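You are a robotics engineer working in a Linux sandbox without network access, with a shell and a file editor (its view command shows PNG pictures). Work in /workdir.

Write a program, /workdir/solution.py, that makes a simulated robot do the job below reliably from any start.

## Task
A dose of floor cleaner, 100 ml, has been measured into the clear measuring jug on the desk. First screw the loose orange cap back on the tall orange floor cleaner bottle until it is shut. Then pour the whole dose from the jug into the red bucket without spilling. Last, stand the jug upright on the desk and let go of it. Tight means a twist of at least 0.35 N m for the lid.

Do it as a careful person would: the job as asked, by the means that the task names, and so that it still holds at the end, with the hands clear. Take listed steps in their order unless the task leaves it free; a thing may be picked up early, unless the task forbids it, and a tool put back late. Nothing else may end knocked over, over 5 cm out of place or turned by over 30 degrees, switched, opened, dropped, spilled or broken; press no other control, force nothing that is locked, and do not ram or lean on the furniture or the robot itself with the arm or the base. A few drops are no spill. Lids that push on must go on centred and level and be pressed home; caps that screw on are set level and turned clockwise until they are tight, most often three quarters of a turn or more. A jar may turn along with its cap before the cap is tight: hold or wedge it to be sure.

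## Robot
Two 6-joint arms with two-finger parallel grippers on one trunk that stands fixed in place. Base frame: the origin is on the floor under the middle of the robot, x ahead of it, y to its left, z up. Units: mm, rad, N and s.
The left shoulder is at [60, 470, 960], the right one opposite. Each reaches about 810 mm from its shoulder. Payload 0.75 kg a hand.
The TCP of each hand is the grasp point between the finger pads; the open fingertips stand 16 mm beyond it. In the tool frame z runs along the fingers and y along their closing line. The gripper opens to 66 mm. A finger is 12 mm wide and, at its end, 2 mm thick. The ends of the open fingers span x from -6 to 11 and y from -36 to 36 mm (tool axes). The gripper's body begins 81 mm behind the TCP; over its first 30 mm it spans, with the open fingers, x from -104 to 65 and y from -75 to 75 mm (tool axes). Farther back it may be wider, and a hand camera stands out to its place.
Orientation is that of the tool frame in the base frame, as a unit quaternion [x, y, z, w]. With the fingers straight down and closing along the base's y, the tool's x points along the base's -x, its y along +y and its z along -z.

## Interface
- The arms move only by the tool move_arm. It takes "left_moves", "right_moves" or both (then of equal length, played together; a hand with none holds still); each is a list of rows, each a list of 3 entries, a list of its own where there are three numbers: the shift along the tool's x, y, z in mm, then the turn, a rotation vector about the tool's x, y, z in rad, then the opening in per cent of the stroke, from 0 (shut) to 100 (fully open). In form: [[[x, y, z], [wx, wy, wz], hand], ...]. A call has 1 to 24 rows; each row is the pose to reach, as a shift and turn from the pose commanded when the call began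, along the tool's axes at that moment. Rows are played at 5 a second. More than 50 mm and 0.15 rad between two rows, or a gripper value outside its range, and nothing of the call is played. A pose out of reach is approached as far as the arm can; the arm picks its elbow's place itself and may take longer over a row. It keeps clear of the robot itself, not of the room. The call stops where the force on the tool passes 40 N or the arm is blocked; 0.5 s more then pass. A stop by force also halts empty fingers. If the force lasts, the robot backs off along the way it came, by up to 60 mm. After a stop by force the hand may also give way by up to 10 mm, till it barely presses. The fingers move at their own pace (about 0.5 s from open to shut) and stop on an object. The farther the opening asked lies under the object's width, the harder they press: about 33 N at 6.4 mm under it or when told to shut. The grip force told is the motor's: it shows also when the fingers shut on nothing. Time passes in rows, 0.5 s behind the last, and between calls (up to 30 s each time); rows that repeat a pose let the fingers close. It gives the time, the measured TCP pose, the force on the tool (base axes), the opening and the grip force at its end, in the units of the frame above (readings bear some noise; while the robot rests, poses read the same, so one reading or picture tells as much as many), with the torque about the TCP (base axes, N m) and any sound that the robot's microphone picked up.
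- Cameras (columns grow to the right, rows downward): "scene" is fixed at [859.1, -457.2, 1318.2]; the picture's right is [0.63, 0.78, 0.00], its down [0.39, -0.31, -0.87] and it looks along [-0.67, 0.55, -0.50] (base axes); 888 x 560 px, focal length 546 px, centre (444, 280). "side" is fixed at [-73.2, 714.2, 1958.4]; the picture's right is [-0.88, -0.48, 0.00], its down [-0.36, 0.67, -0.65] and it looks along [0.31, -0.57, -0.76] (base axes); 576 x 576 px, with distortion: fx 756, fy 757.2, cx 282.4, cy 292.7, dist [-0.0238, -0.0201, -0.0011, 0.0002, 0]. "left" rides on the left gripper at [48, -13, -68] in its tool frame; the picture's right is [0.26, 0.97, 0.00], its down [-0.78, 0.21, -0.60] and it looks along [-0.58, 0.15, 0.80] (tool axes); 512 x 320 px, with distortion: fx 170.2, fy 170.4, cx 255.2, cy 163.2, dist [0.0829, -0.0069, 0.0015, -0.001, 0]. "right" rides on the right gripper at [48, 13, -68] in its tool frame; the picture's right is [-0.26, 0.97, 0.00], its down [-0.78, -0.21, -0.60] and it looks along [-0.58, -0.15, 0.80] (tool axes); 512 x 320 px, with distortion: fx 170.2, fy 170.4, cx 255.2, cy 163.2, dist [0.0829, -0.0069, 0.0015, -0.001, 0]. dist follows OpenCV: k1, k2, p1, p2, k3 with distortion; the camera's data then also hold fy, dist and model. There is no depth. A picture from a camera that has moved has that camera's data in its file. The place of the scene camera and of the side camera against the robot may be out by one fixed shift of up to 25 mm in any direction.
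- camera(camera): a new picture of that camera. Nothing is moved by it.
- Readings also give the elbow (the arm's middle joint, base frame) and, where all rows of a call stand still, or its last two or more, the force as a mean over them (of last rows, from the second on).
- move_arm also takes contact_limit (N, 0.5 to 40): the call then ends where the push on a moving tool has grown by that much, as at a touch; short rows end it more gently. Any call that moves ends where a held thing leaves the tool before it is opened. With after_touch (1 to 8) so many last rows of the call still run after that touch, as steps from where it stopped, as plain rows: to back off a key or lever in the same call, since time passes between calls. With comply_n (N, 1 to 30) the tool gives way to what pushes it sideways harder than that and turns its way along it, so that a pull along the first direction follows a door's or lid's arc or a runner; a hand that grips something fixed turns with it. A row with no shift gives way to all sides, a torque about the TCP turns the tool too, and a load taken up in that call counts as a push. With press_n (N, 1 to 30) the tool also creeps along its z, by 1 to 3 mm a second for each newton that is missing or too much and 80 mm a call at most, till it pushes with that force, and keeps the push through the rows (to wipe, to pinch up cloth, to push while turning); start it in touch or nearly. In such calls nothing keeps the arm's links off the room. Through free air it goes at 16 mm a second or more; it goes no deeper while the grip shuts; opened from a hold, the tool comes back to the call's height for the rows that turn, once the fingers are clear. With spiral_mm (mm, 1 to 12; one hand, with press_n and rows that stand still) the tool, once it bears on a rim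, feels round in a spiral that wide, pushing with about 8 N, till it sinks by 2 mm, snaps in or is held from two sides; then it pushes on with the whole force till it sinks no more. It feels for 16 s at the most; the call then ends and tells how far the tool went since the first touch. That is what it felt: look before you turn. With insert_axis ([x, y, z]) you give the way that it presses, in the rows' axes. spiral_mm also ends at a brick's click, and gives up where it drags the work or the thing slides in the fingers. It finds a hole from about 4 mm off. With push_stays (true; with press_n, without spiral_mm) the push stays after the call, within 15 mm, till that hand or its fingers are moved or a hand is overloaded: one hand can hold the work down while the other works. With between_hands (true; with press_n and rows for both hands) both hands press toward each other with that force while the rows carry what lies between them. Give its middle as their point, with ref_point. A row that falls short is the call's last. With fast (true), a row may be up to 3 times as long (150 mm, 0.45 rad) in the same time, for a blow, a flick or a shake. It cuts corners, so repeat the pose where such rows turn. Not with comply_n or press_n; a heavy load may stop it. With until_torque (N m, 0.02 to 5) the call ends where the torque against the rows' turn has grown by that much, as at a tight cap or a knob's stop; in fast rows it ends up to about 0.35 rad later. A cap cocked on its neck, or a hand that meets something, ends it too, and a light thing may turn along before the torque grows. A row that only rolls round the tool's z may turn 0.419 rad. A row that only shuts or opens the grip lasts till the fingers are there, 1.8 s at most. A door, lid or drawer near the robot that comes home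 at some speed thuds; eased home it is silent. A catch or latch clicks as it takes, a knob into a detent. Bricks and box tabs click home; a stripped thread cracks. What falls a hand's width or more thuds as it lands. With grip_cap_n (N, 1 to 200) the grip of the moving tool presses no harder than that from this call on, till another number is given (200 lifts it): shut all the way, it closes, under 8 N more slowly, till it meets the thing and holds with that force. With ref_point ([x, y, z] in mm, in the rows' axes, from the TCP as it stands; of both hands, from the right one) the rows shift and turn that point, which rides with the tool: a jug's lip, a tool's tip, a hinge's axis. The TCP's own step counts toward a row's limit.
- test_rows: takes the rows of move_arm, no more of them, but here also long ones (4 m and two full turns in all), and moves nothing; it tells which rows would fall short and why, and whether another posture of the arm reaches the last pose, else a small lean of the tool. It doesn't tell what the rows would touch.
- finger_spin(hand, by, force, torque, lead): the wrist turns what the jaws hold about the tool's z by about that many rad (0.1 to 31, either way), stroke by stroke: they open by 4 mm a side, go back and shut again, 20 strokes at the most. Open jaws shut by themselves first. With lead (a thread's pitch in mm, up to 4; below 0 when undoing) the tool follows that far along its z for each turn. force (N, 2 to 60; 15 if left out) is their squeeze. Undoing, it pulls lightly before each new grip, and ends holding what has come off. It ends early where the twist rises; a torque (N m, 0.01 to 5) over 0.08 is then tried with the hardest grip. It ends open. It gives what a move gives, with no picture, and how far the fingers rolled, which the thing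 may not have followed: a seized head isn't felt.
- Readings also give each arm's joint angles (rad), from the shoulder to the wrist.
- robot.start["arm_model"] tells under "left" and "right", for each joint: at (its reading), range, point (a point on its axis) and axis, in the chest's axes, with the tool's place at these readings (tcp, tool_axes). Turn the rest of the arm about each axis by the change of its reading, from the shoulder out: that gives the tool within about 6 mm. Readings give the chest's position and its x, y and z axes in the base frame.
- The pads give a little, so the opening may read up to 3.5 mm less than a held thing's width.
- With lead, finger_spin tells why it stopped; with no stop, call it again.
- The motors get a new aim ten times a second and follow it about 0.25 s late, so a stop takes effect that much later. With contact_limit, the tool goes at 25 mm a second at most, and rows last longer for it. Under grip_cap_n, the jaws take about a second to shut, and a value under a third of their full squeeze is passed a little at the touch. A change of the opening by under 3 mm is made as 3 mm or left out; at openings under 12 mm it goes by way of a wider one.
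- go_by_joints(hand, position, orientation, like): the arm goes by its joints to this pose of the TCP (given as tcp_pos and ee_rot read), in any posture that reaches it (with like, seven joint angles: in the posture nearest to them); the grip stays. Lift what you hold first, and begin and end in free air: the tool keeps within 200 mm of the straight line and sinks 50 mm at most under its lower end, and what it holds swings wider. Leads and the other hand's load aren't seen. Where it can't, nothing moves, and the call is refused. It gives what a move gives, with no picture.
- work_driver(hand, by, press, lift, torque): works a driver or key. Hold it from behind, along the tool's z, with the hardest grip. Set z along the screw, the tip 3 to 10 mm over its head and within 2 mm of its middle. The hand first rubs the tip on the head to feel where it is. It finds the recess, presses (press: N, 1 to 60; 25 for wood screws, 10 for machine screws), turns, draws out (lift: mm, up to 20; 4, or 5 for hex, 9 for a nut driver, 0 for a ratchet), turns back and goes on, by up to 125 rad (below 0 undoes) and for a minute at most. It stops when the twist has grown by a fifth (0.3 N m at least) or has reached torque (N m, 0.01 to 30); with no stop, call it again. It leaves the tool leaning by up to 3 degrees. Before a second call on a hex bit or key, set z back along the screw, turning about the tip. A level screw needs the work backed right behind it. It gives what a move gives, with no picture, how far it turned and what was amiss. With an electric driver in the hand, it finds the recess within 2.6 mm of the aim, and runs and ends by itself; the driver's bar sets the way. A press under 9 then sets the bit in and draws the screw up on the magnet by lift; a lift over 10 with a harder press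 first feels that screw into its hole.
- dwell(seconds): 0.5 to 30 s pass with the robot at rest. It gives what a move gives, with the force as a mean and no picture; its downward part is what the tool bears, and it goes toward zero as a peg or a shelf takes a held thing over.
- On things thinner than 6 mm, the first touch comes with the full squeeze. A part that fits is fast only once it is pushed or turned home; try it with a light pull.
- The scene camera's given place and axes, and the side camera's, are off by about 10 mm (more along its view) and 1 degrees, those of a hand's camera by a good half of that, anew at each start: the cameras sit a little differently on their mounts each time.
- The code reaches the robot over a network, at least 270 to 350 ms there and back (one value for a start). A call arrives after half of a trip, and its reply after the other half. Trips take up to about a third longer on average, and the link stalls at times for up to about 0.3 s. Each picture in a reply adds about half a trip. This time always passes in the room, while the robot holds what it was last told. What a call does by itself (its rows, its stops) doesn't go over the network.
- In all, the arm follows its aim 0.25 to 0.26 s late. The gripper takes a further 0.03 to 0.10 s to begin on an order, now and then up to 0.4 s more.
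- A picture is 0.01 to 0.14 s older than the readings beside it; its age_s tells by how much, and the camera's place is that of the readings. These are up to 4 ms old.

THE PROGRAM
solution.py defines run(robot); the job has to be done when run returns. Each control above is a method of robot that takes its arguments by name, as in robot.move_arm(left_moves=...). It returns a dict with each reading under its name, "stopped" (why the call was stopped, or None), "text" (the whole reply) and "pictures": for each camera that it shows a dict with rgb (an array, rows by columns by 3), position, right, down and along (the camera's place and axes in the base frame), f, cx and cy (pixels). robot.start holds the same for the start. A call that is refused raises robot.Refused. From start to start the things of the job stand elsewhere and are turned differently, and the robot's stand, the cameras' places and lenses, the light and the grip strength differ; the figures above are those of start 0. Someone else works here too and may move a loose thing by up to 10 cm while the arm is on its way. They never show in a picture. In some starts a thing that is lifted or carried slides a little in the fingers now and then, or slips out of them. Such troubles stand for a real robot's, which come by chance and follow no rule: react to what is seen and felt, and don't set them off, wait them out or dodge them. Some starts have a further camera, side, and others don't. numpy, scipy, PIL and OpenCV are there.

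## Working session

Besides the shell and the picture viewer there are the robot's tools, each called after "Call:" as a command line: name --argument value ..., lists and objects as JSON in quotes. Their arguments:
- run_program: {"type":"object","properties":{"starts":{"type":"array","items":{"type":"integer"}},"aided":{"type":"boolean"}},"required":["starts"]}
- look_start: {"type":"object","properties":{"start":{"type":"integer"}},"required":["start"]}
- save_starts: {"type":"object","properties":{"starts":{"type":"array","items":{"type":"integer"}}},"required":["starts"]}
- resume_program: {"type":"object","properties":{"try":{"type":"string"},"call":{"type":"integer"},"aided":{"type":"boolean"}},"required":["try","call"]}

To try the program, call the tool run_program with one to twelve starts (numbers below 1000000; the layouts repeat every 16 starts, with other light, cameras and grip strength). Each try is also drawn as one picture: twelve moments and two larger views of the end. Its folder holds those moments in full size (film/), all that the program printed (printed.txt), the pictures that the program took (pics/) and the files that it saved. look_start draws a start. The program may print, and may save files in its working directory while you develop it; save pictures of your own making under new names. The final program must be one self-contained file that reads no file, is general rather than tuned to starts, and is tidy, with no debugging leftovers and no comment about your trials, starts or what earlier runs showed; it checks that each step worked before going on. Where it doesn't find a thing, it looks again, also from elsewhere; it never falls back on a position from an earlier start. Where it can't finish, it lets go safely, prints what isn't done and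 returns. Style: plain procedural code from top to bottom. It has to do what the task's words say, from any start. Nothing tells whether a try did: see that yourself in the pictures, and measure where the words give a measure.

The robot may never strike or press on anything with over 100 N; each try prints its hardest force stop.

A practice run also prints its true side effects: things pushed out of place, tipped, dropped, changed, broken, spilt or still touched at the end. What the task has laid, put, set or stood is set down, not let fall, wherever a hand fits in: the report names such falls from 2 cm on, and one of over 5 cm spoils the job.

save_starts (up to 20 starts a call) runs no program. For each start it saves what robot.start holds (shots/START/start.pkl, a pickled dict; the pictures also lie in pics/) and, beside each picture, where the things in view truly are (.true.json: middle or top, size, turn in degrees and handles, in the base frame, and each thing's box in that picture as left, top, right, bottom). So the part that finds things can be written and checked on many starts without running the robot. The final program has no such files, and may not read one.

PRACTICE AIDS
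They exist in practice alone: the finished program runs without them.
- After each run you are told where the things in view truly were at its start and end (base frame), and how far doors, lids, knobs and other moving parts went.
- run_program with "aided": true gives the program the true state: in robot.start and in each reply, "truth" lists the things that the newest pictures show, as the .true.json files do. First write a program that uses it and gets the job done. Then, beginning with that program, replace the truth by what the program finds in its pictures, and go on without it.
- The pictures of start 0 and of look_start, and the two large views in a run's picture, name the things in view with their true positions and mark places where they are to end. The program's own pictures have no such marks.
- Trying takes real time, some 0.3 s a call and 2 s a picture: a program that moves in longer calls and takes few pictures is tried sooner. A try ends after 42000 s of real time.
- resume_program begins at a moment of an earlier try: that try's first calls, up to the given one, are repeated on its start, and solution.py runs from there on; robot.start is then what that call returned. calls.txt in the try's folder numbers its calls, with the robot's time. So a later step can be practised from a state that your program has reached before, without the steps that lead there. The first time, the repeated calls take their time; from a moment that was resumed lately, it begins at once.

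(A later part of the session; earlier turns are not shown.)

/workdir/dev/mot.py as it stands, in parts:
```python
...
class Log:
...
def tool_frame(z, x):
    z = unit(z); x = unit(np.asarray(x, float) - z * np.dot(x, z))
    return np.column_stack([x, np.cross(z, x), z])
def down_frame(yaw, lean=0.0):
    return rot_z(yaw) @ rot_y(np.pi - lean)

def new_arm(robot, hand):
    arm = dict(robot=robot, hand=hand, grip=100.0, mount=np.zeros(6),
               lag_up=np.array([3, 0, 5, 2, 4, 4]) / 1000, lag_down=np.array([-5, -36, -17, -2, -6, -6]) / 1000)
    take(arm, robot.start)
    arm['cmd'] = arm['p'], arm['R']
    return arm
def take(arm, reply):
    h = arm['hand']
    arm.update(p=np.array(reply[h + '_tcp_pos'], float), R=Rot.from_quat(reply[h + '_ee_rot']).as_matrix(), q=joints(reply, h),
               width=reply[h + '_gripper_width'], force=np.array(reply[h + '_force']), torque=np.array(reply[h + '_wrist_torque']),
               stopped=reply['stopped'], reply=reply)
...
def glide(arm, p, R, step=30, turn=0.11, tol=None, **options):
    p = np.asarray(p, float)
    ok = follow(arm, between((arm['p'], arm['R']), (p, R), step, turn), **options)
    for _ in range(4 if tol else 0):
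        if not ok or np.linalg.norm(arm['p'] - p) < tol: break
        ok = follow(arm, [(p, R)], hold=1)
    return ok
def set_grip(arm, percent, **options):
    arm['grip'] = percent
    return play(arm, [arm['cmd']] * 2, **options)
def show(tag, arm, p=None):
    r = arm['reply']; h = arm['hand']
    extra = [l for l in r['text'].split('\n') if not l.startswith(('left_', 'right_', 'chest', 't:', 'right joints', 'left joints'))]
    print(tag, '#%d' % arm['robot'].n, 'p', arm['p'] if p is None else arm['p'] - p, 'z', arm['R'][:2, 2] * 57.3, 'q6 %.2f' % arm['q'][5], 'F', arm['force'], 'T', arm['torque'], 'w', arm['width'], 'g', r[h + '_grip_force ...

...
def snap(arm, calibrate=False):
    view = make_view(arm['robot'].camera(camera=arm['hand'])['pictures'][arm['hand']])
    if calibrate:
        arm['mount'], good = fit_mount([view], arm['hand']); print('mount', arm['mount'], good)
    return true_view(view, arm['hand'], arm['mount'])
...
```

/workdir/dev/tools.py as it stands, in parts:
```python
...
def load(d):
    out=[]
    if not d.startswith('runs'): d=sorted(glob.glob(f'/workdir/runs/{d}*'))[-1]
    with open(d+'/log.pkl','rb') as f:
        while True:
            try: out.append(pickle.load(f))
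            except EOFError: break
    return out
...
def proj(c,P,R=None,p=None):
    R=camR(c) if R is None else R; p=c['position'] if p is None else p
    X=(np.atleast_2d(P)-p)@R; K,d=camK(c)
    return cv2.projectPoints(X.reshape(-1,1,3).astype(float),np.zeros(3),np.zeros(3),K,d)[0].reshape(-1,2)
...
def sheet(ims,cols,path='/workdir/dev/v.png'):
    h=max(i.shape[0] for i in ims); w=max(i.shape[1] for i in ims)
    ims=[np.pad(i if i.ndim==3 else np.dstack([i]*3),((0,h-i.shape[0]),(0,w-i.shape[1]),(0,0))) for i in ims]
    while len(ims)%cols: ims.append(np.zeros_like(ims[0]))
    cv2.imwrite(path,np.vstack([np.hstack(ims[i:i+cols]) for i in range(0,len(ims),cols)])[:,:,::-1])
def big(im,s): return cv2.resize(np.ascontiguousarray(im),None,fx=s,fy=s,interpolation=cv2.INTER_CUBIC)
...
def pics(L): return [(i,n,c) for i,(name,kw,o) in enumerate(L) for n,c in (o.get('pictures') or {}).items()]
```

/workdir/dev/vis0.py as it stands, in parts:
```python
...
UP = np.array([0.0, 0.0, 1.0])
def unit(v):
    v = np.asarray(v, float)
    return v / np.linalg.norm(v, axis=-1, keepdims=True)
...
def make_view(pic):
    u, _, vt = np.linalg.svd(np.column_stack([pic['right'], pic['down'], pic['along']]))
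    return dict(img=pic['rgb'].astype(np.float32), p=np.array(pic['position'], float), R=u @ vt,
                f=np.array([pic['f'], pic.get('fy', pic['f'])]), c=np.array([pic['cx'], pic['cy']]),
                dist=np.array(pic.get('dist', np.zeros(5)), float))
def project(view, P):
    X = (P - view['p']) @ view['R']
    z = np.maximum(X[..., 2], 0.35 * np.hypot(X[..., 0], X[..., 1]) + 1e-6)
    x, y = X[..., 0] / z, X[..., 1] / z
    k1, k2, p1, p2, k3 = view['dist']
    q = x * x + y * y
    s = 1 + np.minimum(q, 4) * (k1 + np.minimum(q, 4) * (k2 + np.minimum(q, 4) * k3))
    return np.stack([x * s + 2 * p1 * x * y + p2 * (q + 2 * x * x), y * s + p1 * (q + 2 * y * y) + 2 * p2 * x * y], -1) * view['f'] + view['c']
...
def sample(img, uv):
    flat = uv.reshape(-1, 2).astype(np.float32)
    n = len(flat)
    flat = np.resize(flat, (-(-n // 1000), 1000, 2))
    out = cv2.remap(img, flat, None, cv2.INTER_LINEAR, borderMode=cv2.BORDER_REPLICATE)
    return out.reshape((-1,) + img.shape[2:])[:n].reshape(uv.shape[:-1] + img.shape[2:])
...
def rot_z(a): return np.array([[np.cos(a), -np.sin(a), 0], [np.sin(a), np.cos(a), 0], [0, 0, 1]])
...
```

Call:
resume_program --try "005_start1" --call 84

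```text
start 1: the program ran to its end; ended at 140 s after 14 calls; force stops 2, the hardest at 40 N; side effects: floor cleaner/cap is still touched; picture: runs/006_start1/film.png
truly, at the start (base frame, mm): cleaner bottle middle [357.0, -79.0, 854.0], turned 162.0 degrees; measuring jug middle [345.0, 40.0, 802.0], turned 180.0 degrees; bucket middle [414.0, 252.0, 862.0], turned -179.0 degrees; office desk top [400.0, 80.0, 730.0], turned -90.0 degrees; bucket handle middle [411.0, 376.0, 968.0], turned to 93.0 degrees (shut 93.0, open -93.0); keyboard print key middle [431.0, -474.0, 746.0], slid to -0.0 (shut 0.0, open 2.0); keyboard mail key middle [428.0, -526.0, 746.0], slid to -0.0 (shut 0.0, open 2.0); keyboard save key middle [435.0, -422.0, 746.0], slid to -0.0 (shut 0.0, open 2.0); keyboard m key middle [457.0, -477.0, 746.0], slid to -0.0 (shut 0.0, open 2.0); keyboard n key middle [458.0, -458.0, 746.0], slid to -0.0 (shut 0.0, open 2.0); keyboard back key middle [455.0, -506.0, 746.0], slid to -0.0 (shut 0.0, open 2.0); keyboard b key middle [460.0, -439.0, 746.0], slid to -0.0 (shut 0.0, open 2.0); keyboard enter key middle [453.0, -534.0, 746.0], slid to -0.0 (shut 0.0, open 2.0); keyboard v key middle [461.0, -420.0, 746.0], slid to -0.0 (shut 0.0, open 2.0); keyboard space key middle [438.0, -370.0, 746.0], slid to -0.0 (shut 0.0, open 2.0); keyboard c key middle [462.0, -401.0, 746.0], slid to -0.0 (shut 0.0, open 2.0)
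truly, at the end (base frame, mm): cleaner bottle middle [365.0, -66.0, 854.0], turned 140.0 degrees; measuring jug middle [345.0, 40.0, 802.0], turned 180.0 degrees; bucket middle [414.0, 252.0, 862.0], turned -179.0 degrees; office desk top [400.0, 80.0, 730.0], turned -90.0 degrees; lid middle [365.0, -66.0, 970.0], turned -12.0 degrees; printer scan key middle [607.0, -62.0, 922.0], slid to -0.0 (shut 0.0, open 2.0); printer copy key middle [607.0, -26.0, 922.0], slid to -0.0 (shut 0.0, open 2.0); printer power key middle [607.0, 10.0, 922.0], slid to -0.0 (shut 0.0, open 2.0); ink hatch middle [696.0, -35.0, 936.0], turned to -0.0 degrees (shut 0.0, open 95.0); printer output flap middle [586.0, 135.0, 814.0], turned to 0.0 degrees (shut 0.0, open 90.0); bucket handle middle [411.0, 376.0, 968.0], turned to 93.0 degrees (shut 93.0, open -93.0); keyboard space key middle [438.0, -370.0, 746.0], slid to -0.0 (shut 0.0, open 2.0); keyboard z key middle [465.0, -363.0, 746.0], slid to -0.0 (shut 0.0, open 2.0); keyboard a key middle [484.0, -360.0, 746.0], slid to -0.0 (shut 0.0, open 2.0); keyboard q key middle [504.0, -358.0, 746.0], slid to -0.0 (shut 0.0, open 2.0); keyboard x key middle [464.0, -382.0, 746.0], slid to -0.0 (shut 0.0, open 2.0)
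truly, parts that move: bucket handle turns from 93 (shut) to -93 (open) degrees: 93 at the start, 93 to 93 on the way, 93 at the end; keyboard print key slides from 0 (shut) to 2 (open) mm: -0 at the start, -0 to -0 on the way, -0 at the end; keyboard mail key slides from 0 (shut) to 2 (open) mm: -0 at the start, -0 to -0 on the way, -0 at the end; keyboard save key slides from 0 (shut) to 2 (open) mm: -0 at the start, -0 to -0 on the way, -0 at the end; keyboard m key slides from 0 (shut) to 2 (open) mm: -0 at the start, -0 to -0 on the way, -0 at the end; keyboard n key slides from 0 (shut) to 2 (open) mm: -0 at the start, -0 to -0 on the way, -0 at the end; keyboard back key slides from 0 (shut) to 2 (open) mm: -0 at the start, -0 to -0 on the way, -0 at the end; keyboard b key slides from 0 (shut) to 2 (open) mm: -0 at the start, -0 to -0 on the way, -0 at the end
press 15 #1 p [361.4 -76.  982.5] z [1.03 1.57] q6 0.25 F [ 1.9  5.8 23.8] T [-0.79  0.    0.  ] w 37.6 g 32.7  
press 22 #2 p [361.3 -74.  982.1] z [1.39 2.3 ] q6 0.26 F [ 8.4 11.7 32.6] T [-0.8   0.18  0.04] w 37.6 g 32.7  
press 28 #3 p [360.9 -74.1 982.2] z [1.68 2.52] q6 0.26 F [-4.9 -5.3 -3. ] T [ 0.2  -0.25 -0.03] w 37.6 g 32.8 stopped in row 4 (right hand): the force on the tool passed its limit at 40 N (the readings are from after the stop); the commanded pose is now the measured one stops so far: 1, the hardest at 40 N | stopped in row 4 (right hand): the force on the tool passed its limit at 40 N (the readings are from after the stop); the commanded pose is now the measured one
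turn #5 p [362.8 -72.1 982.3] z [2.61 3.34] q6 0.44 F [10.8 14.4 18.6] T [-0.88  0.16  0.04] w 37.6 g 32.9  stops so far: 1, the hardest at 40 N
turn #7 p [364.1 -71.6 981.7] z [3.45 4.29] q6 0.65 F [ 7.9 10.4 25.2] T [-1.07  0.19  0.08] w 37.8 g 33.1  stops so far: 1, the hardest at 40 N
turn #9 p [363.9 -68.1 980.5] z [4.02 5.53] q6 0.84 F [ 9.7 15.3 31.8] T [-1.14  0.09  0.11] w 38.4 g 33.1  stops so far: 1, the hardest at 40 N
turn #11 p [364.  -67.1 979.9] z [4.14 5.82] q6 1.04 F [ 3.7  7.2 30.1] T [-1.03  0.17  0.11] w 38.8 g 33.4  stops so far: 1, the hardest at 40 N
turn #13 p [363.9 -66.4 979.3] z [4.35 6.14] q6 1.17 F [-3.7 -3.3 -0.8] T [-0.05  0.   -0.07] w 39.0 g 32.8 stopped in row 2 (right hand): the force on the tool passed its limit at 40 N (the readings are from after the stop); the commanded pose is now the measured one stops so far: 2, the hardest at 40 N | stopped in row 2 (right hand): the force on the tool passed its limit at 40 N (the readings are from after the stop); the commanded pose is now the measured one
```

```bash
cd /workdir
cat > dev/e6.py <<'EOF'
def run(robot):
    robot = Log(robot)
    A = new_arm(robot, 'right'); B = new_arm(robot, 'left')
    cam = robot.start['pictures']['side']['position']
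    p = np.array([400., -330, 1100])
    v = unit(p + [0, 0, 40] - cam)
    z = unit(-UP + v * v[2] * 1.0); z = unit(z - v * (z @ v))
    R = tool_frame(z, v)
    def jump(arm, p, R):
        take(arm, robot.go_by_joints(hand=arm['hand'], position=list(p), orientation=Rot.from_matrix(R).as_quat().tolist())); arm['cmd'] = (np.array(p, float), R)
    jump(A, p, R); show('g', A, p); robot.camera(camera='side')
    glide(A, p, R @ rot_z(1.57)); show('g', A, p); robot.camera(camera='side')
    set_grip(A, 55); robot.camera(camera='side')
    jump(A, p, tool_frame(-v, z)); show('g', A, p); robot.camera(camera='side')
    jump(A, [300, -450, 1100], down_frame(0))
    R = down_frame(0)
    glide(B, [265, 40, 1080], R); snap(B, True)
    glide(B, [300, 40, 1000], R); snap(B, True)
    glide(B, [265, 40, 920], R, tol=1); snap(B, True)
    glide(B, [268, 38, 880], R, tol=1); snap(B, True)
    glide(B, [268, 38, 835], R, tol=1); show('dn', B); snap(B)
    set_grip(B, 0); show('shut', B); snap(B)
    glide(B, [268, 38, 880], R); show('lift', B); snap(B); robot.camera(camera='side')
    glide(B, [268, 38, 1000], R); show('lift', B); snap(B); robot.camera(camera='side')
EOF
cat dev/vis0.py dev/mot.py dev/e6.py > solution.py
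```

```text
(no output)
```

Call:
run_program --starts '[1]'

```text
start 1: the program crashed; ended at 9 s after 7 calls; force stops 0; side effects: none; picture: runs/007_start1/film.png
truly, at the start (base frame, mm): cleaner bottle middle [357.0, -79.0, 854.0], turned 162.0 degrees; measuring jug middle [345.0, 40.0, 802.0], turned 180.0 degrees; bucket middle [414.0, 252.0, 862.0], turned -179.0 degrees; office desk top [400.0, 80.0, 730.0], turned -90.0 degrees; bucket handle middle [411.0, 376.0, 968.0], turned to 93.0 degrees (shut 93.0, open -93.0); keyboard print key middle [431.0, -474.0, 746.0], slid to -0.0 (shut 0.0, open 2.0); keyboard mail key middle [428.0, -526.0, 746.0], slid to -0.0 (shut 0.0, open 2.0); keyboard save key middle [435.0, -422.0, 746.0], slid to -0.0 (shut 0.0, open 2.0); keyboard m key middle [457.0, -477.0, 746.0], slid to -0.0 (shut 0.0, open 2.0); keyboard n key middle [458.0, -458.0, 746.0], slid to -0.0 (shut 0.0, open 2.0); keyboard back key middle [455.0, -506.0, 746.0], slid to -0.0 (shut 0.0, open 2.0); keyboard b key middle [460.0, -439.0, 746.0], slid to -0.0 (shut 0.0, open 2.0); keyboard enter key middle [453.0, -534.0, 746.0], slid to -0.0 (shut 0.0, open 2.0); keyboard v key middle [461.0, -420.0, 746.0], slid to -0.0 (shut 0.0, open 2.0); keyboard space key middle [438.0, -370.0, 746.0], slid to -0.0 (shut 0.0, open 2.0); keyboard c key middle [462.0, -401.0, 746.0], slid to -0.0 (shut 0.0, open 2.0)
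truly, at the end (base frame, mm): cleaner bottle middle [357.0, -79.0, 854.0], turned 162.0 degrees; measuring jug middle [345.0, 40.0, 802.0], turned 180.0 degrees; bucket middle [414.0, 252.0, 862.0], turned -179.0 degrees; office desk top [400.0, 80.0, 730.0], turned -90.0 degrees; keyboard space key middle [438.0, -370.0, 746.0], slid to -0.0 (shut 0.0, open 2.0); keyboard z key middle [465.0, -363.0, 746.0], slid to -0.0 (shut 0.0, open 2.0); keyboard x key middle [464.0, -382.0, 746.0], slid to -0.0 (shut 0.0, open 2.0); bucket handle middle [411.0, 376.0, 968.0], turned to 93.0 degrees (shut 93.0, open -93.0); keyboard a key middle [484.0, -360.0, 746.0], slid to -0.0 (shut 0.0, open 2.0); keyboard c key middle [462.0, -401.0, 746.0], slid to -0.0 (shut 0.0, open 2.0); keyboard save key middle [435.0, -422.0, 746.0], slid to -0.0 (shut 0.0, open 2.0); keyboard s key middle [483.0, -379.0, 746.0], slid to -0.0 (shut 0.0, open 2.0); keyboard d key middle [482.0, -398.0, 746.0], slid to -0.0 (shut 0.0, open 2.0); keyboard v key middle [461.0, -420.0, 746.0], slid to -0.0 (shut 0.0, open 2.0); keyboard q key middle [504.0, -358.0, 746.0], slid to -0.0 (shut 0.0, open 2.0); keyboard w key middle [502.0, -377.0, 746.0], slid to -0.0 (shut 0.0, open 2.0)
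truly, parts that move: bucket handle turns from 93 (shut) to -93 (open) degrees: 93 at the start, 93 to 93 on the way, 93 at the end; keyboard print key slides from 0 (shut) to 2 (open) mm: -0 at the start, -0 to -0 on the way, -0 at the end; keyboard mail key slides from 0 (shut) to 2 (open) mm: -0 at the start, -0 to -0 on the way, -0 at the end; keyboard save key slides from 0 (shut) to 2 (open) mm: -0 at the start, -0 to -0 on the way, -0 at the end; keyboard m key slides from 0 (shut) to 2 (open) mm: -0 at the start, -0 to -0 on the way, -0 at the end; keyboard n key slides from 0 (shut) to 2 (open) mm: -0 at the start, -0 to -0 on the way, -0 at the end; keyboard back key slides from 0 (shut) to 2 (open) mm: -0 at the start, -0 to -0 on the way, -0 at the end; keyboard b key slides from 0 (shut) to 2 (open) mm: -0 at the start, -0 to -0 on the way, -0 at the end
g #1 p [-0.9 -0.5 -0.7] z [ 29.72 -21.66] q6 1.43 F [1.3 0.8 6.9] T [-0.16  0.31 -0.25] w 65.9 g 0.0  
g #3 p [-2.2  0.1  0.9] z [ 30.35 -20.97] q6 3.00 F [ 5.2  2.9 -1.8] T [ 0.2  -0.1   0.26] w 65.9 g 0.1  
Traceback (most recent call last):
  File "solution.py", line 259, in run
    jump(A, p, tool_frame(-v, z)); show('g', A, p); robot.camera(camera='side')
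    ~~~~^^^^^^^^^^^^^^^^^^^^^^^^^
  File "solution.py", line 255, in jump
    take(arm, robot.go_by_joints(hand=arm['hand'], position=list(p), orientation=Rot.from_matrix(R).as_quat().tolist())); arm['cmd'] = (np.array(p, float), R)
              ~~~~~~~~~~~~~~~~~~^^^^^^^^^^^^^^^^^^^^^^^^^^^^^^^^^^^^^^^^^^^^^^^^^^^^^^^^^^^^^^^^^^^^^^^^^^^^^^^^^^^^^^^
  File "solution.py", line 106, in call
    out = fn(**kw); self.n += 1
Refused: it found no way there; nothing moved
```

```bash
cd /workdir && python3 - <<'EOF'
import sys; sys.path.insert(0,'dev')
from tools import *
import vis0 as V
L=load('007')
ims=[]
for i,n,c in pics(L):
    if i==0: continue
    o=L[i-1][2]; p=np.array(o['right_tcp_pos']); R=Rot.from_quat(o['right_ee_rot']).as_matrix()
    v=V.make_view(c)
    ax=1 if len(ims)==0 else 0
    a=np.arange(-130,130,.5); b=np.arange(-290,40,.5)
    P=p+a[None,:,None]*R[:,ax]+b[:,None,None]*R[:,2]
    im=(255*(V.sample(v['img'],V.project(v,P))/255)**0.55).astype(np.uint8)
    for t in range(-120,130,20):
        cv2.line(im,((t+130)*2,0),((t+130)*2,660),(0,255,0) if t else (255,0,0),1) if t%40==0 else None
    for t in range(-280,40,40):
        cv2.line(im,(0,(t+290)*2),(520,(t+290)*2),(0,255,0) if t else (255,0,0),1); cv2.putText(im,str(t),(0,(t+290)*2),0,.5,(255,255,0))
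    ims.append(im); print(R.T@(v['p']-p))
sheet(ims,3)
EOF
python3 - <<'EOF'
s=open('/workdir/dev/e6.py').read()
a=s.index("    jump(A, p, R)"); b=s.index("    R = down_frame(0)")
open('/workdir/dev/e6.py','w').write(s[:a]+s[b:])
EOF
cat dev/vis0.py dev/mot.py dev/e6.py > solution.py
```

```text
[-592.81   -0.79  -35.55]
[  0.08 592.96 -31.75]
[  3.43 592.77 -30.51]
```

View /workdir/dev/v.png

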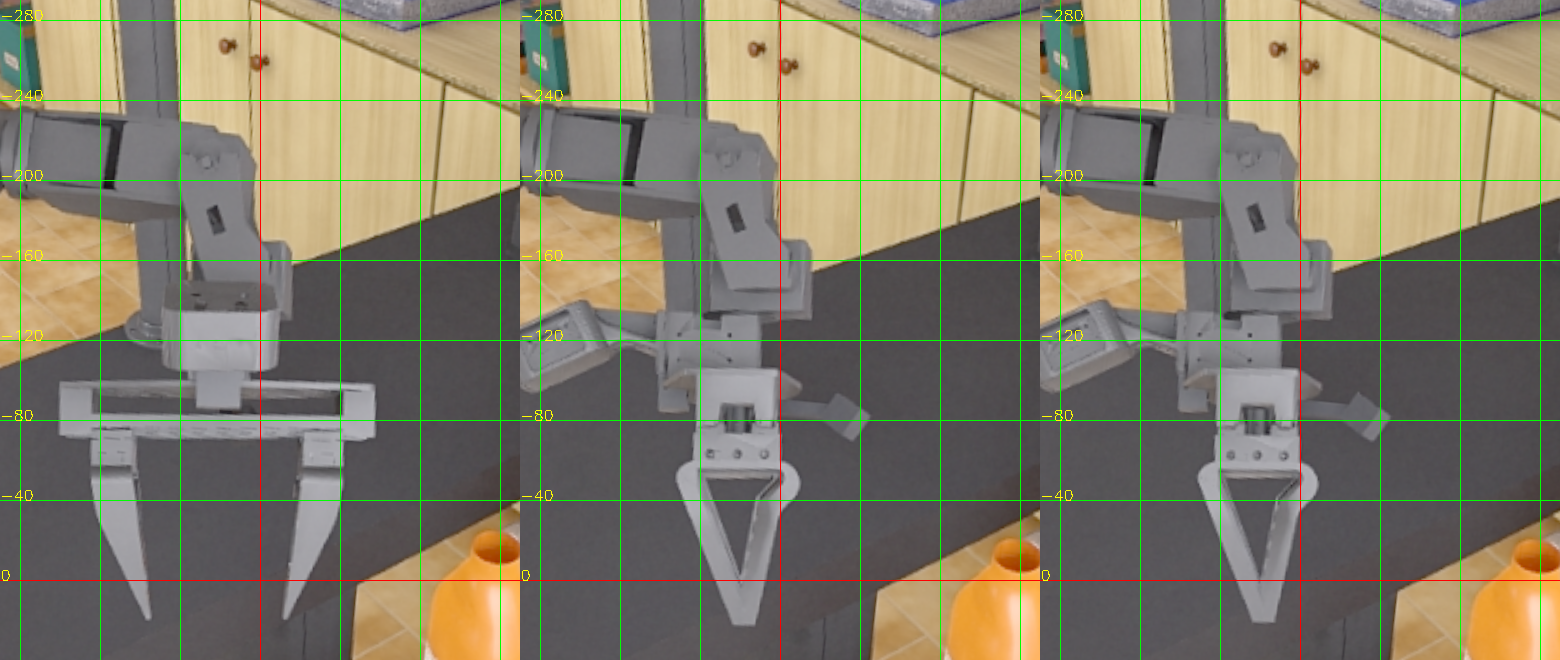

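Call:
run_program --starts '[1]'

```text
start 1: the program ran to its end; ended at 32 s after 30 calls; force stops 0; side effects: jug tipped; jug is still touched; picture: runs/008_start1/film.png
truly, at the start (base frame, mm): cleaner bottle middle [357.0, -79.0, 854.0], turned 162.0 degrees; measuring jug middle [345.0, 40.0, 802.0], turned 180.0 degrees; bucket middle [414.0, 252.0, 862.0], turned -179.0 degrees; office desk top [400.0, 80.0, 730.0], turned -90.0 degrees; bucket handle middle [411.0, 376.0, 968.0], turned to 93.0 degrees (shut 93.0, open -93.0); keyboard print key middle [431.0, -474.0, 746.0], slid to -0.0 (shut 0.0, open 2.0); keyboard mail key middle [428.0, -526.0, 746.0], slid to -0.0 (shut 0.0, open 2.0); keyboard save key middle [435.0, -422.0, 746.0], slid to -0.0 (shut 0.0, open 2.0); keyboard m key middle [457.0, -477.0, 746.0], slid to -0.0 (shut 0.0, open 2.0); keyboard n key middle [458.0, -458.0, 746.0], slid to -0.0 (shut 0.0, open 2.0); keyboard back key middle [455.0, -506.0, 746.0], slid to -0.0 (shut 0.0, open 2.0); keyboard b key middle [460.0, -439.0, 746.0], slid to -0.0 (shut 0.0, open 2.0); keyboard enter key middle [453.0, -534.0, 746.0], slid to -0.0 (shut 0.0, open 2.0); keyboard v key middle [461.0, -420.0, 746.0], slid to -0.0 (shut 0.0, open 2.0); keyboard space key middle [438.0, -370.0, 746.0], slid to -0.0 (shut 0.0, open 2.0); keyboard c key middle [462.0, -401.0, 746.0], slid to -0.0 (shut 0.0, open 2.0)
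truly, at the end (base frame, mm): cleaner bottle middle [357.0, -79.0, 854.0], turned 162.0 degrees; measuring jug middle [275.0, 40.0, 890.0], turned 178.0 degrees; bucket middle [414.0, 252.0, 862.0], turned -179.0 degrees; office desk top [400.0, 80.0, 730.0], turned -90.0 degrees; lid middle [320.0, -180.0, 742.0], turned -90.0 degrees; printer power key middle [607.0, 10.0, 922.0], slid to -0.0 (shut 0.0, open 2.0); printer copy key middle [607.0, -26.0, 922.0], slid to -0.0 (shut 0.0, open 2.0); printer scan key middle [607.0, -62.0, 922.0], slid to -0.0 (shut 0.0, open 2.0); bucket handle middle [411.0, 376.0, 968.0], turned to 93.0 degrees (shut 93.0, open -93.0); printer output flap middle [586.0, 135.0, 814.0], turned to 0.0 degrees (shut 0.0, open 90.0); keyboard print key middle [431.0, -474.0, 746.0], slid to -0.0 (shut 0.0, open 2.0); ink hatch middle [696.0, -35.0, 936.0], turned to -0.0 degrees (shut 0.0, open 95.0); keyboard mail key middle [428.0, -526.0, 746.0], slid to -0.0 (shut 0.0, open 2.0); keyboard save key middle [435.0, -422.0, 746.0], slid to -0.0 (shut 0.0, open 2.0); keyboard m key middle [457.0, -477.0, 746.0], slid to -0.0 (shut 0.0, open 2.0); keyboard n key middle [458.0, -458.0, 746.0], slid to -0.0 (shut 0.0, open 2.0)
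truly, parts that move: bucket handle turns from 93 (shut) to -93 (open) degrees: 93 at the start, 93 to 93 on the way, 93 at the end; keyboard print key slides from 0 (shut) to 2 (open) mm: -0 at the start, -0 to -0 on the way, -0 at the end; keyboard mail key slides from 0 (shut) to 2 (open) mm: -0 at the start, -0 to -0 on the way, -0 at the end; keyboard save key slides from 0 (shut) to 2 (open) mm: -0 at the start, -0 to -0 on the way, -0 at the end; keyboard m key slides from 0 (shut) to 2 (open) mm: -0 at the start, -0 to -0 on the way, -0 at the end; keyboard n key slides from 0 (shut) to 2 (open) mm: -0 at the start, -0 to -0 on the way, -0 at the end; keyboard back key slides from 0 (shut) to 2 (open) mm: -0 at the start, -0 to -0 on the way, -0 at the end; keyboard b key slides from 0 (shut) to 2 (open) mm: -0 at the start, -0 to -0 on the way, -0 at the end
mount [-9.57  3.86  1.3  -0.   -0.01 -0.  ] 0.925
mount [-9.65  3.68  1.31 -0.   -0.01 -0.  ] 1.0
mount [-9.64  3.33  1.33 -0.01 -0.01 -0.  ] 0.9833333333333333
mount [-9.67  3.52  1.33 -0.01 -0.01 -0.  ] 0.9916666666666667
dn #21 p [268.2  38.7 833.2] z [0.34 0.46] q6 1.13 F [-1.2  4.3  3.5] T [-0.4  -0.17 -0.01] w 65.9 g 0.0  
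shut #23 p [267.5  39.7 832.5] z [0.11 0.69] q6 1.13 F [ 3.2 -6.8  6.9] T [ 0.43  0.01 -0.09] w 21.7 g 33.1  
lift #25 p [267.5  38.8 880.3] z [ 0.23 -0.23] q6 1.12 F [ -0.4   0.1 -10. ] T [-0.27 -0.26  0.07] w 21.9 g 32.1  
lift #28 p [269.6  37.2 994.1] z [-0.23  0.34] q6 1.12 F [  1.1  -0.9 -11.8] T [-0.32 -0.18  0.  ] w 21.7 g 32.9
```

```bash
cd /workdir
python3 -c "
import sys; sys.path.insert(0,'dev')
from tools import *
L=load('008')
P=[(i,n,c) for i,n,c in pics(L) if i>0]
print([(i,n) for i,n,_ in P])
ims=[]
for i,n,c in P[3:]:
    if n=='left': ims.append(big(c['rgb'][0:300,100:420],1.3))
    else:
        u=proj(c,[300,40,850])[0].astype(int); ims.append(big(c['rgb'][u[1]-110:u[1]+90,u[0]-105:u[0]+105],1.95))
sheet(ims,4)
"
```

```text
[(2, 'left'), (4, 'left'), (10, 'left'), (16, 'left'), (22, 'left'), (24, 'left'), (26, 'left'), (27, 'side'), (29, 'left'), (30, 'side')]
```

View /workdir/dev/v.png

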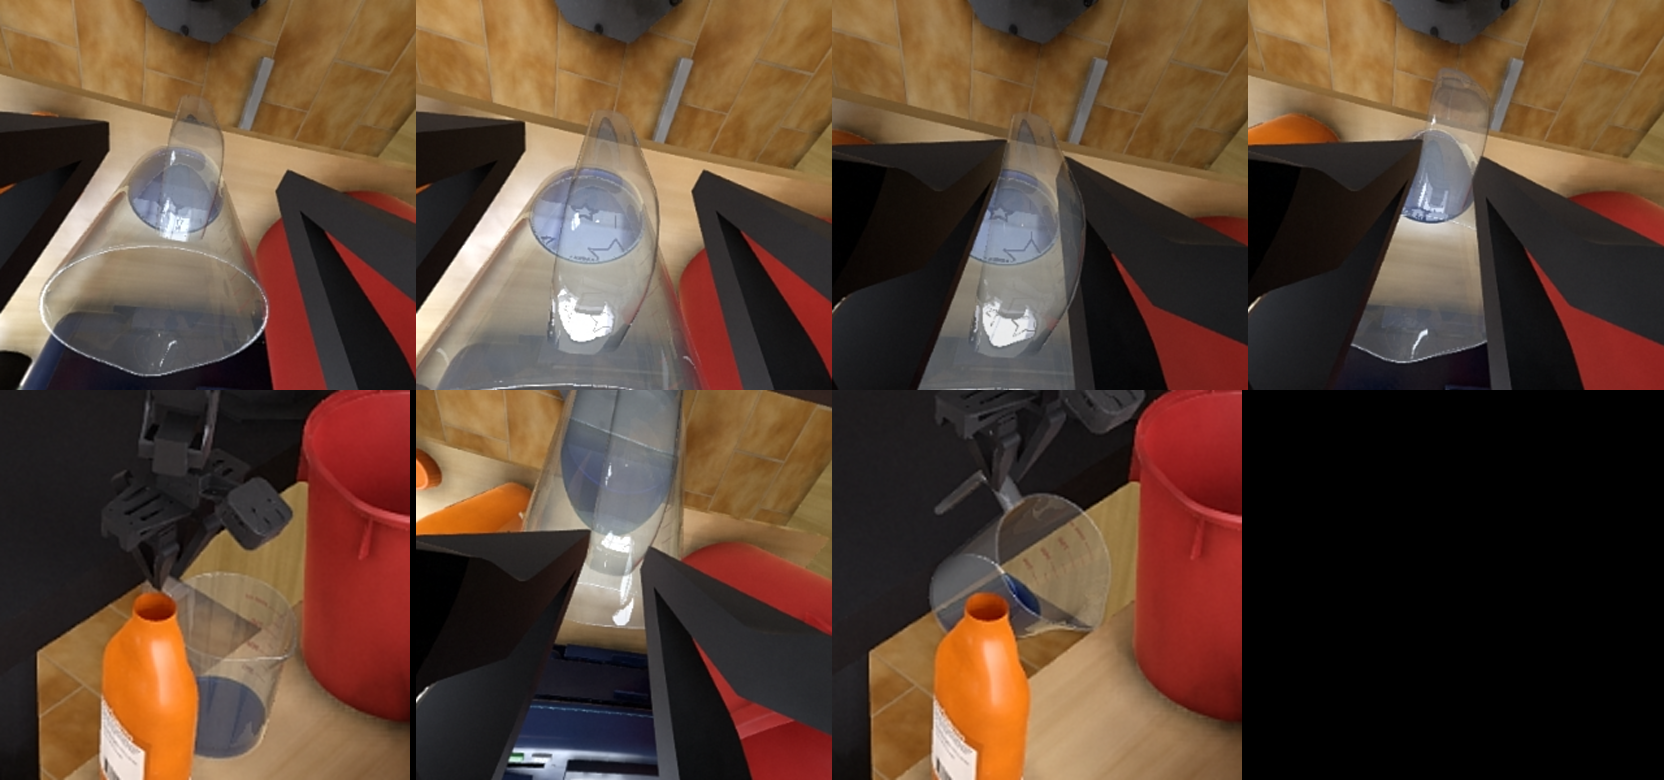

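```bash
cd /workdir && cat > dev/e7.py <<'EOF'
def run(robot):
    robot = Log(robot)
    A = new_arm(robot, 'right'); B = new_arm(robot, 'left')
    glide(A, [320, -260, 1050], down_frame(-1.0)); snap(A, True)
    glide(A, [320, -260, 1050], down_frame(0.5))
    for p, yaw, lean in (([300, -260, 1000], 1.2, 0.7), ([270, -170, 930], 1.4, 0.9), ([262, -110, 880], 1.5, 0.9), ([262, -80, 850], 1.5, 0.9), ([270, -200, 930], 1.2, 0.9), ([420, -250, 920], 1.9, 0.9), ([330, -200, 1050], 1.2, 0.6), ([357, -79, 1030], 0.8, 0.0), ([357, -79, 1030], -0.8, 0.0), ([357, -79, 1030], 2.4, 0.0)):
        glide(A, p, down_frame(yaw, lean)); show('v', A, np.array(p)); snap(A)
    glide(A, [300, -400, 1100], down_frame(1.0))
    glide(B, [300, 40, 1080], down_frame(0)); snap(B, True)
    for p, yaw, lean in (([290, 60, 1020], -0.9, 0.8), ([290, -10, 960], -0.7, 0.9)):
        glide(B, p, down_frame(yaw, lean)); show('v', B, np.array(p)); snap(B)
EOF
cat dev/vis0.py dev/mot.py dev/e7.py > solution.py
```

```text
(no output)
```

Call:
run_program --starts '[1]'

```text
start 1: the program ran to its end; ended at 46 s after 32 calls; force stops 0; side effects: none; picture: runs/009_start1/film.png
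truly, at the start (base frame, mm): cleaner bottle middle [357.0, -79.0, 854.0], turned 162.0 degrees; measuring jug middle [345.0, 40.0, 802.0], turned 180.0 degrees; bucket middle [414.0, 252.0, 862.0], turned -179.0 degrees; office desk top [400.0, 80.0, 730.0], turned -90.0 degrees; bucket handle middle [411.0, 376.0, 968.0], turned to 93.0 degrees (shut 93.0, open -93.0); keyboard print key middle [431.0, -474.0, 746.0], slid to -0.0 (shut 0.0, open 2.0); keyboard mail key middle [428.0, -526.0, 746.0], slid to -0.0 (shut 0.0, open 2.0); keyboard save key middle [435.0, -422.0, 746.0], slid to -0.0 (shut 0.0, open 2.0); keyboard m key middle [457.0, -477.0, 746.0], slid to -0.0 (shut 0.0, open 2.0); keyboard n key middle [458.0, -458.0, 746.0], slid to -0.0 (shut 0.0, open 2.0); keyboard back key middle [455.0, -506.0, 746.0], slid to -0.0 (shut 0.0, open 2.0); keyboard b key middle [460.0, -439.0, 746.0], slid to -0.0 (shut 0.0, open 2.0); keyboard enter key middle [453.0, -534.0, 746.0], slid to -0.0 (shut 0.0, open 2.0); keyboard v key middle [461.0, -420.0, 746.0], slid to -0.0 (shut 0.0, open 2.0); keyboard space key middle [438.0, -370.0, 746.0], slid to -0.0 (shut 0.0, open 2.0); keyboard c key middle [462.0, -401.0, 746.0], slid to -0.0 (shut 0.0, open 2.0)
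truly, at the end (base frame, mm): cleaner bottle middle [357.0, -78.0, 854.0], turned 159.0 degrees; measuring jug middle [345.0, 40.0, 802.0], turned 180.0 degrees; bucket middle [414.0, 252.0, 862.0], turned -179.0 degrees; office desk top [400.0, 80.0, 730.0], turned -90.0 degrees; printer scan key middle [607.0, -62.0, 922.0], slid to -0.0 (shut 0.0, open 2.0); lid middle [320.0, -180.0, 742.0], turned -90.0 degrees; printer copy key middle [607.0, -26.0, 922.0], slid to -0.0 (shut 0.0, open 2.0); printer power key middle [607.0, 10.0, 922.0], slid to -0.0 (shut 0.0, open 2.0); printer output flap middle [586.0, 135.0, 814.0], turned to 0.0 degrees (shut 0.0, open 90.0); ink hatch middle [696.0, -35.0, 936.0], turned to -0.0 degrees (shut 0.0, open 95.0); bucket handle middle [411.0, 376.0, 968.0], turned to 93.0 degrees (shut 93.0, open -93.0); keyboard space key middle [438.0, -370.0, 746.0], slid to -0.0 (shut 0.0, open 2.0); keyboard z key middle [465.0, -363.0, 746.0], slid to -0.0 (shut 0.0, open 2.0); keyboard a key middle [484.0, -360.0, 746.0], slid to -0.0 (shut 0.0, open 2.0); keyboard q key middle [504.0, -358.0, 746.0], slid to -0.0 (shut 0.0, open 2.0); keyboard x key middle [464.0, -382.0, 746.0], slid to -0.0 (shut 0.0, open 2.0)
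truly, parts that move: bucket handle turns from 93 (shut) to -93 (open) degrees: 93 at the start, 93 to 93 on the way, 93 at the end; keyboard print key slides from 0 (shut) to 2 (open) mm: -0 at the start, -0 to -0 on the way, -0 at the end; keyboard mail key slides from 0 (shut) to 2 (open) mm: -0 at the start, -0 to -0 on the way, -0 at the end; keyboard save key slides from 0 (shut) to 2 (open) mm: -0 at the start, -0 to -0 on the way, -0 at the end; keyboard m key slides from 0 (shut) to 2 (open) mm: -0 at the start, -0 to -0 on the way, -0 at the end; keyboard n key slides from 0 (shut) to 2 (open) mm: -0 at the start, -0 to -0 on the way, -0 at the end; keyboard back key slides from 0 (shut) to 2 (open) mm: -0 at the start, -0 to -0 on the way, -0 at the end; keyboard b key slides from 0 (shut) to 2 (open) mm: -0 at the start, -0 to -0 on the way, -0 at the end
mount [-3.16  2.15 -0.42 -0.01 -0.   -0.01] 0.95
v #4 p [ 0.7 -1.3  6.3] z [14.44 34.59] q6 -1.16 F [11.8  6.   3.5] T [-0.15  0.29  0.25] w 65.9 g 0.1  
v #6 p [ 2.4 -0.7  0.4] z [ 7.99 44.07] q6 -2.00 F [2.9 0.7 6. ] T [0.17 0.17 0.3 ] w 65.9 g 0.1  
v #8 p [ 4.  -0.6 -1.7] z [ 3.87 44.79] q6 -2.36 F [-8.1 -9.2  4.7] T [-0.36 -0.19 -0.21] w 65.9 g 0.0  
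v #10 p [0.1 1.5 2.3] z [ 3.23 44.84] q6 -2.48 F [ -6.6 -10.5   5.4] T [0.29 0.1  0.26] w 65.9 g 0.2  
v #12 p [-0.2 -0.6 -1.2] z [16.03 41.94] q6 -2.02 F [10.7  8.5 -2.7] T [0.29 0.18 0.27] w 65.9 g 0.0  
v #14 p [-1.4  0.6  1.5] z [-14.55  42.27] q6 -2.13 F [-15.1  -1.5   0. ] T [-0.02 -0.2  -0.29] w 65.9 g 0.1  
v #16 p [ 0.3  3.1 -2.3] z [11.6  30.25] q6 -0.73 F [-0.2 -0.7 -8.2] T [-0.02  0.2   0.09] w 65.9 g 0.1  
v #18 p [-1.7  0.5 -6.7] z [-0.15 -0.81] q6 0.13 F [-14.1 -19.1 -10.3] T [ 0.3  -0.08  0.06] w 65.9 g 0.1  
v #20 p [-0.4  1.8 -0.1] z [-0.19 -0.17] q6 1.71 F [-2.5 -3.1 -9.6] T [ 0.05 -0.14  0.02] w 65.9 g 0.1  
v #23 p [ 0.7 -1.2 -0.1] z [-0.2  -0.11] q6 3.06 F [14.5 18.8  6.6] T [-0.2   0.26  0.  ] w 65.9 g 0.1  right hand out of reach, approached as far as the arm can: row 1 (row 1: joint 6 at its end (1 is at the shoulder); short by 1.0 mm and 0.105 rad)
mount [-9.42  3.94  1.33 -0.   -0.01 -0.  ] 0.825
v #29 p [-0.7  1.4  6.7] z [ 25.73 -32.4 ] q6 0.50 F [  5.  -14.8   1. ] T [0.26 0.23 0.18] w 65.9 g 0.1  
v #31 p [1.4 0.5 1.2] z [ 34.27 -29.18] q6 1.46 F [-2.9 13.9  1. ] T [-0.26  0.22 -0.28] w 65.9 g 0.0
```

```bash
cd /workdir && python3 -c "
import sys; sys.path.insert(0,'dev')
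from tools import *
L=load('009')
P=[(i,n,c) for i,n,c in pics(L) if i>0]
sheet([P[k][2]['rgb'] for k in (1,2,3,4,5,6,7,12,13)],3)
"
```

```text
(no output)
```

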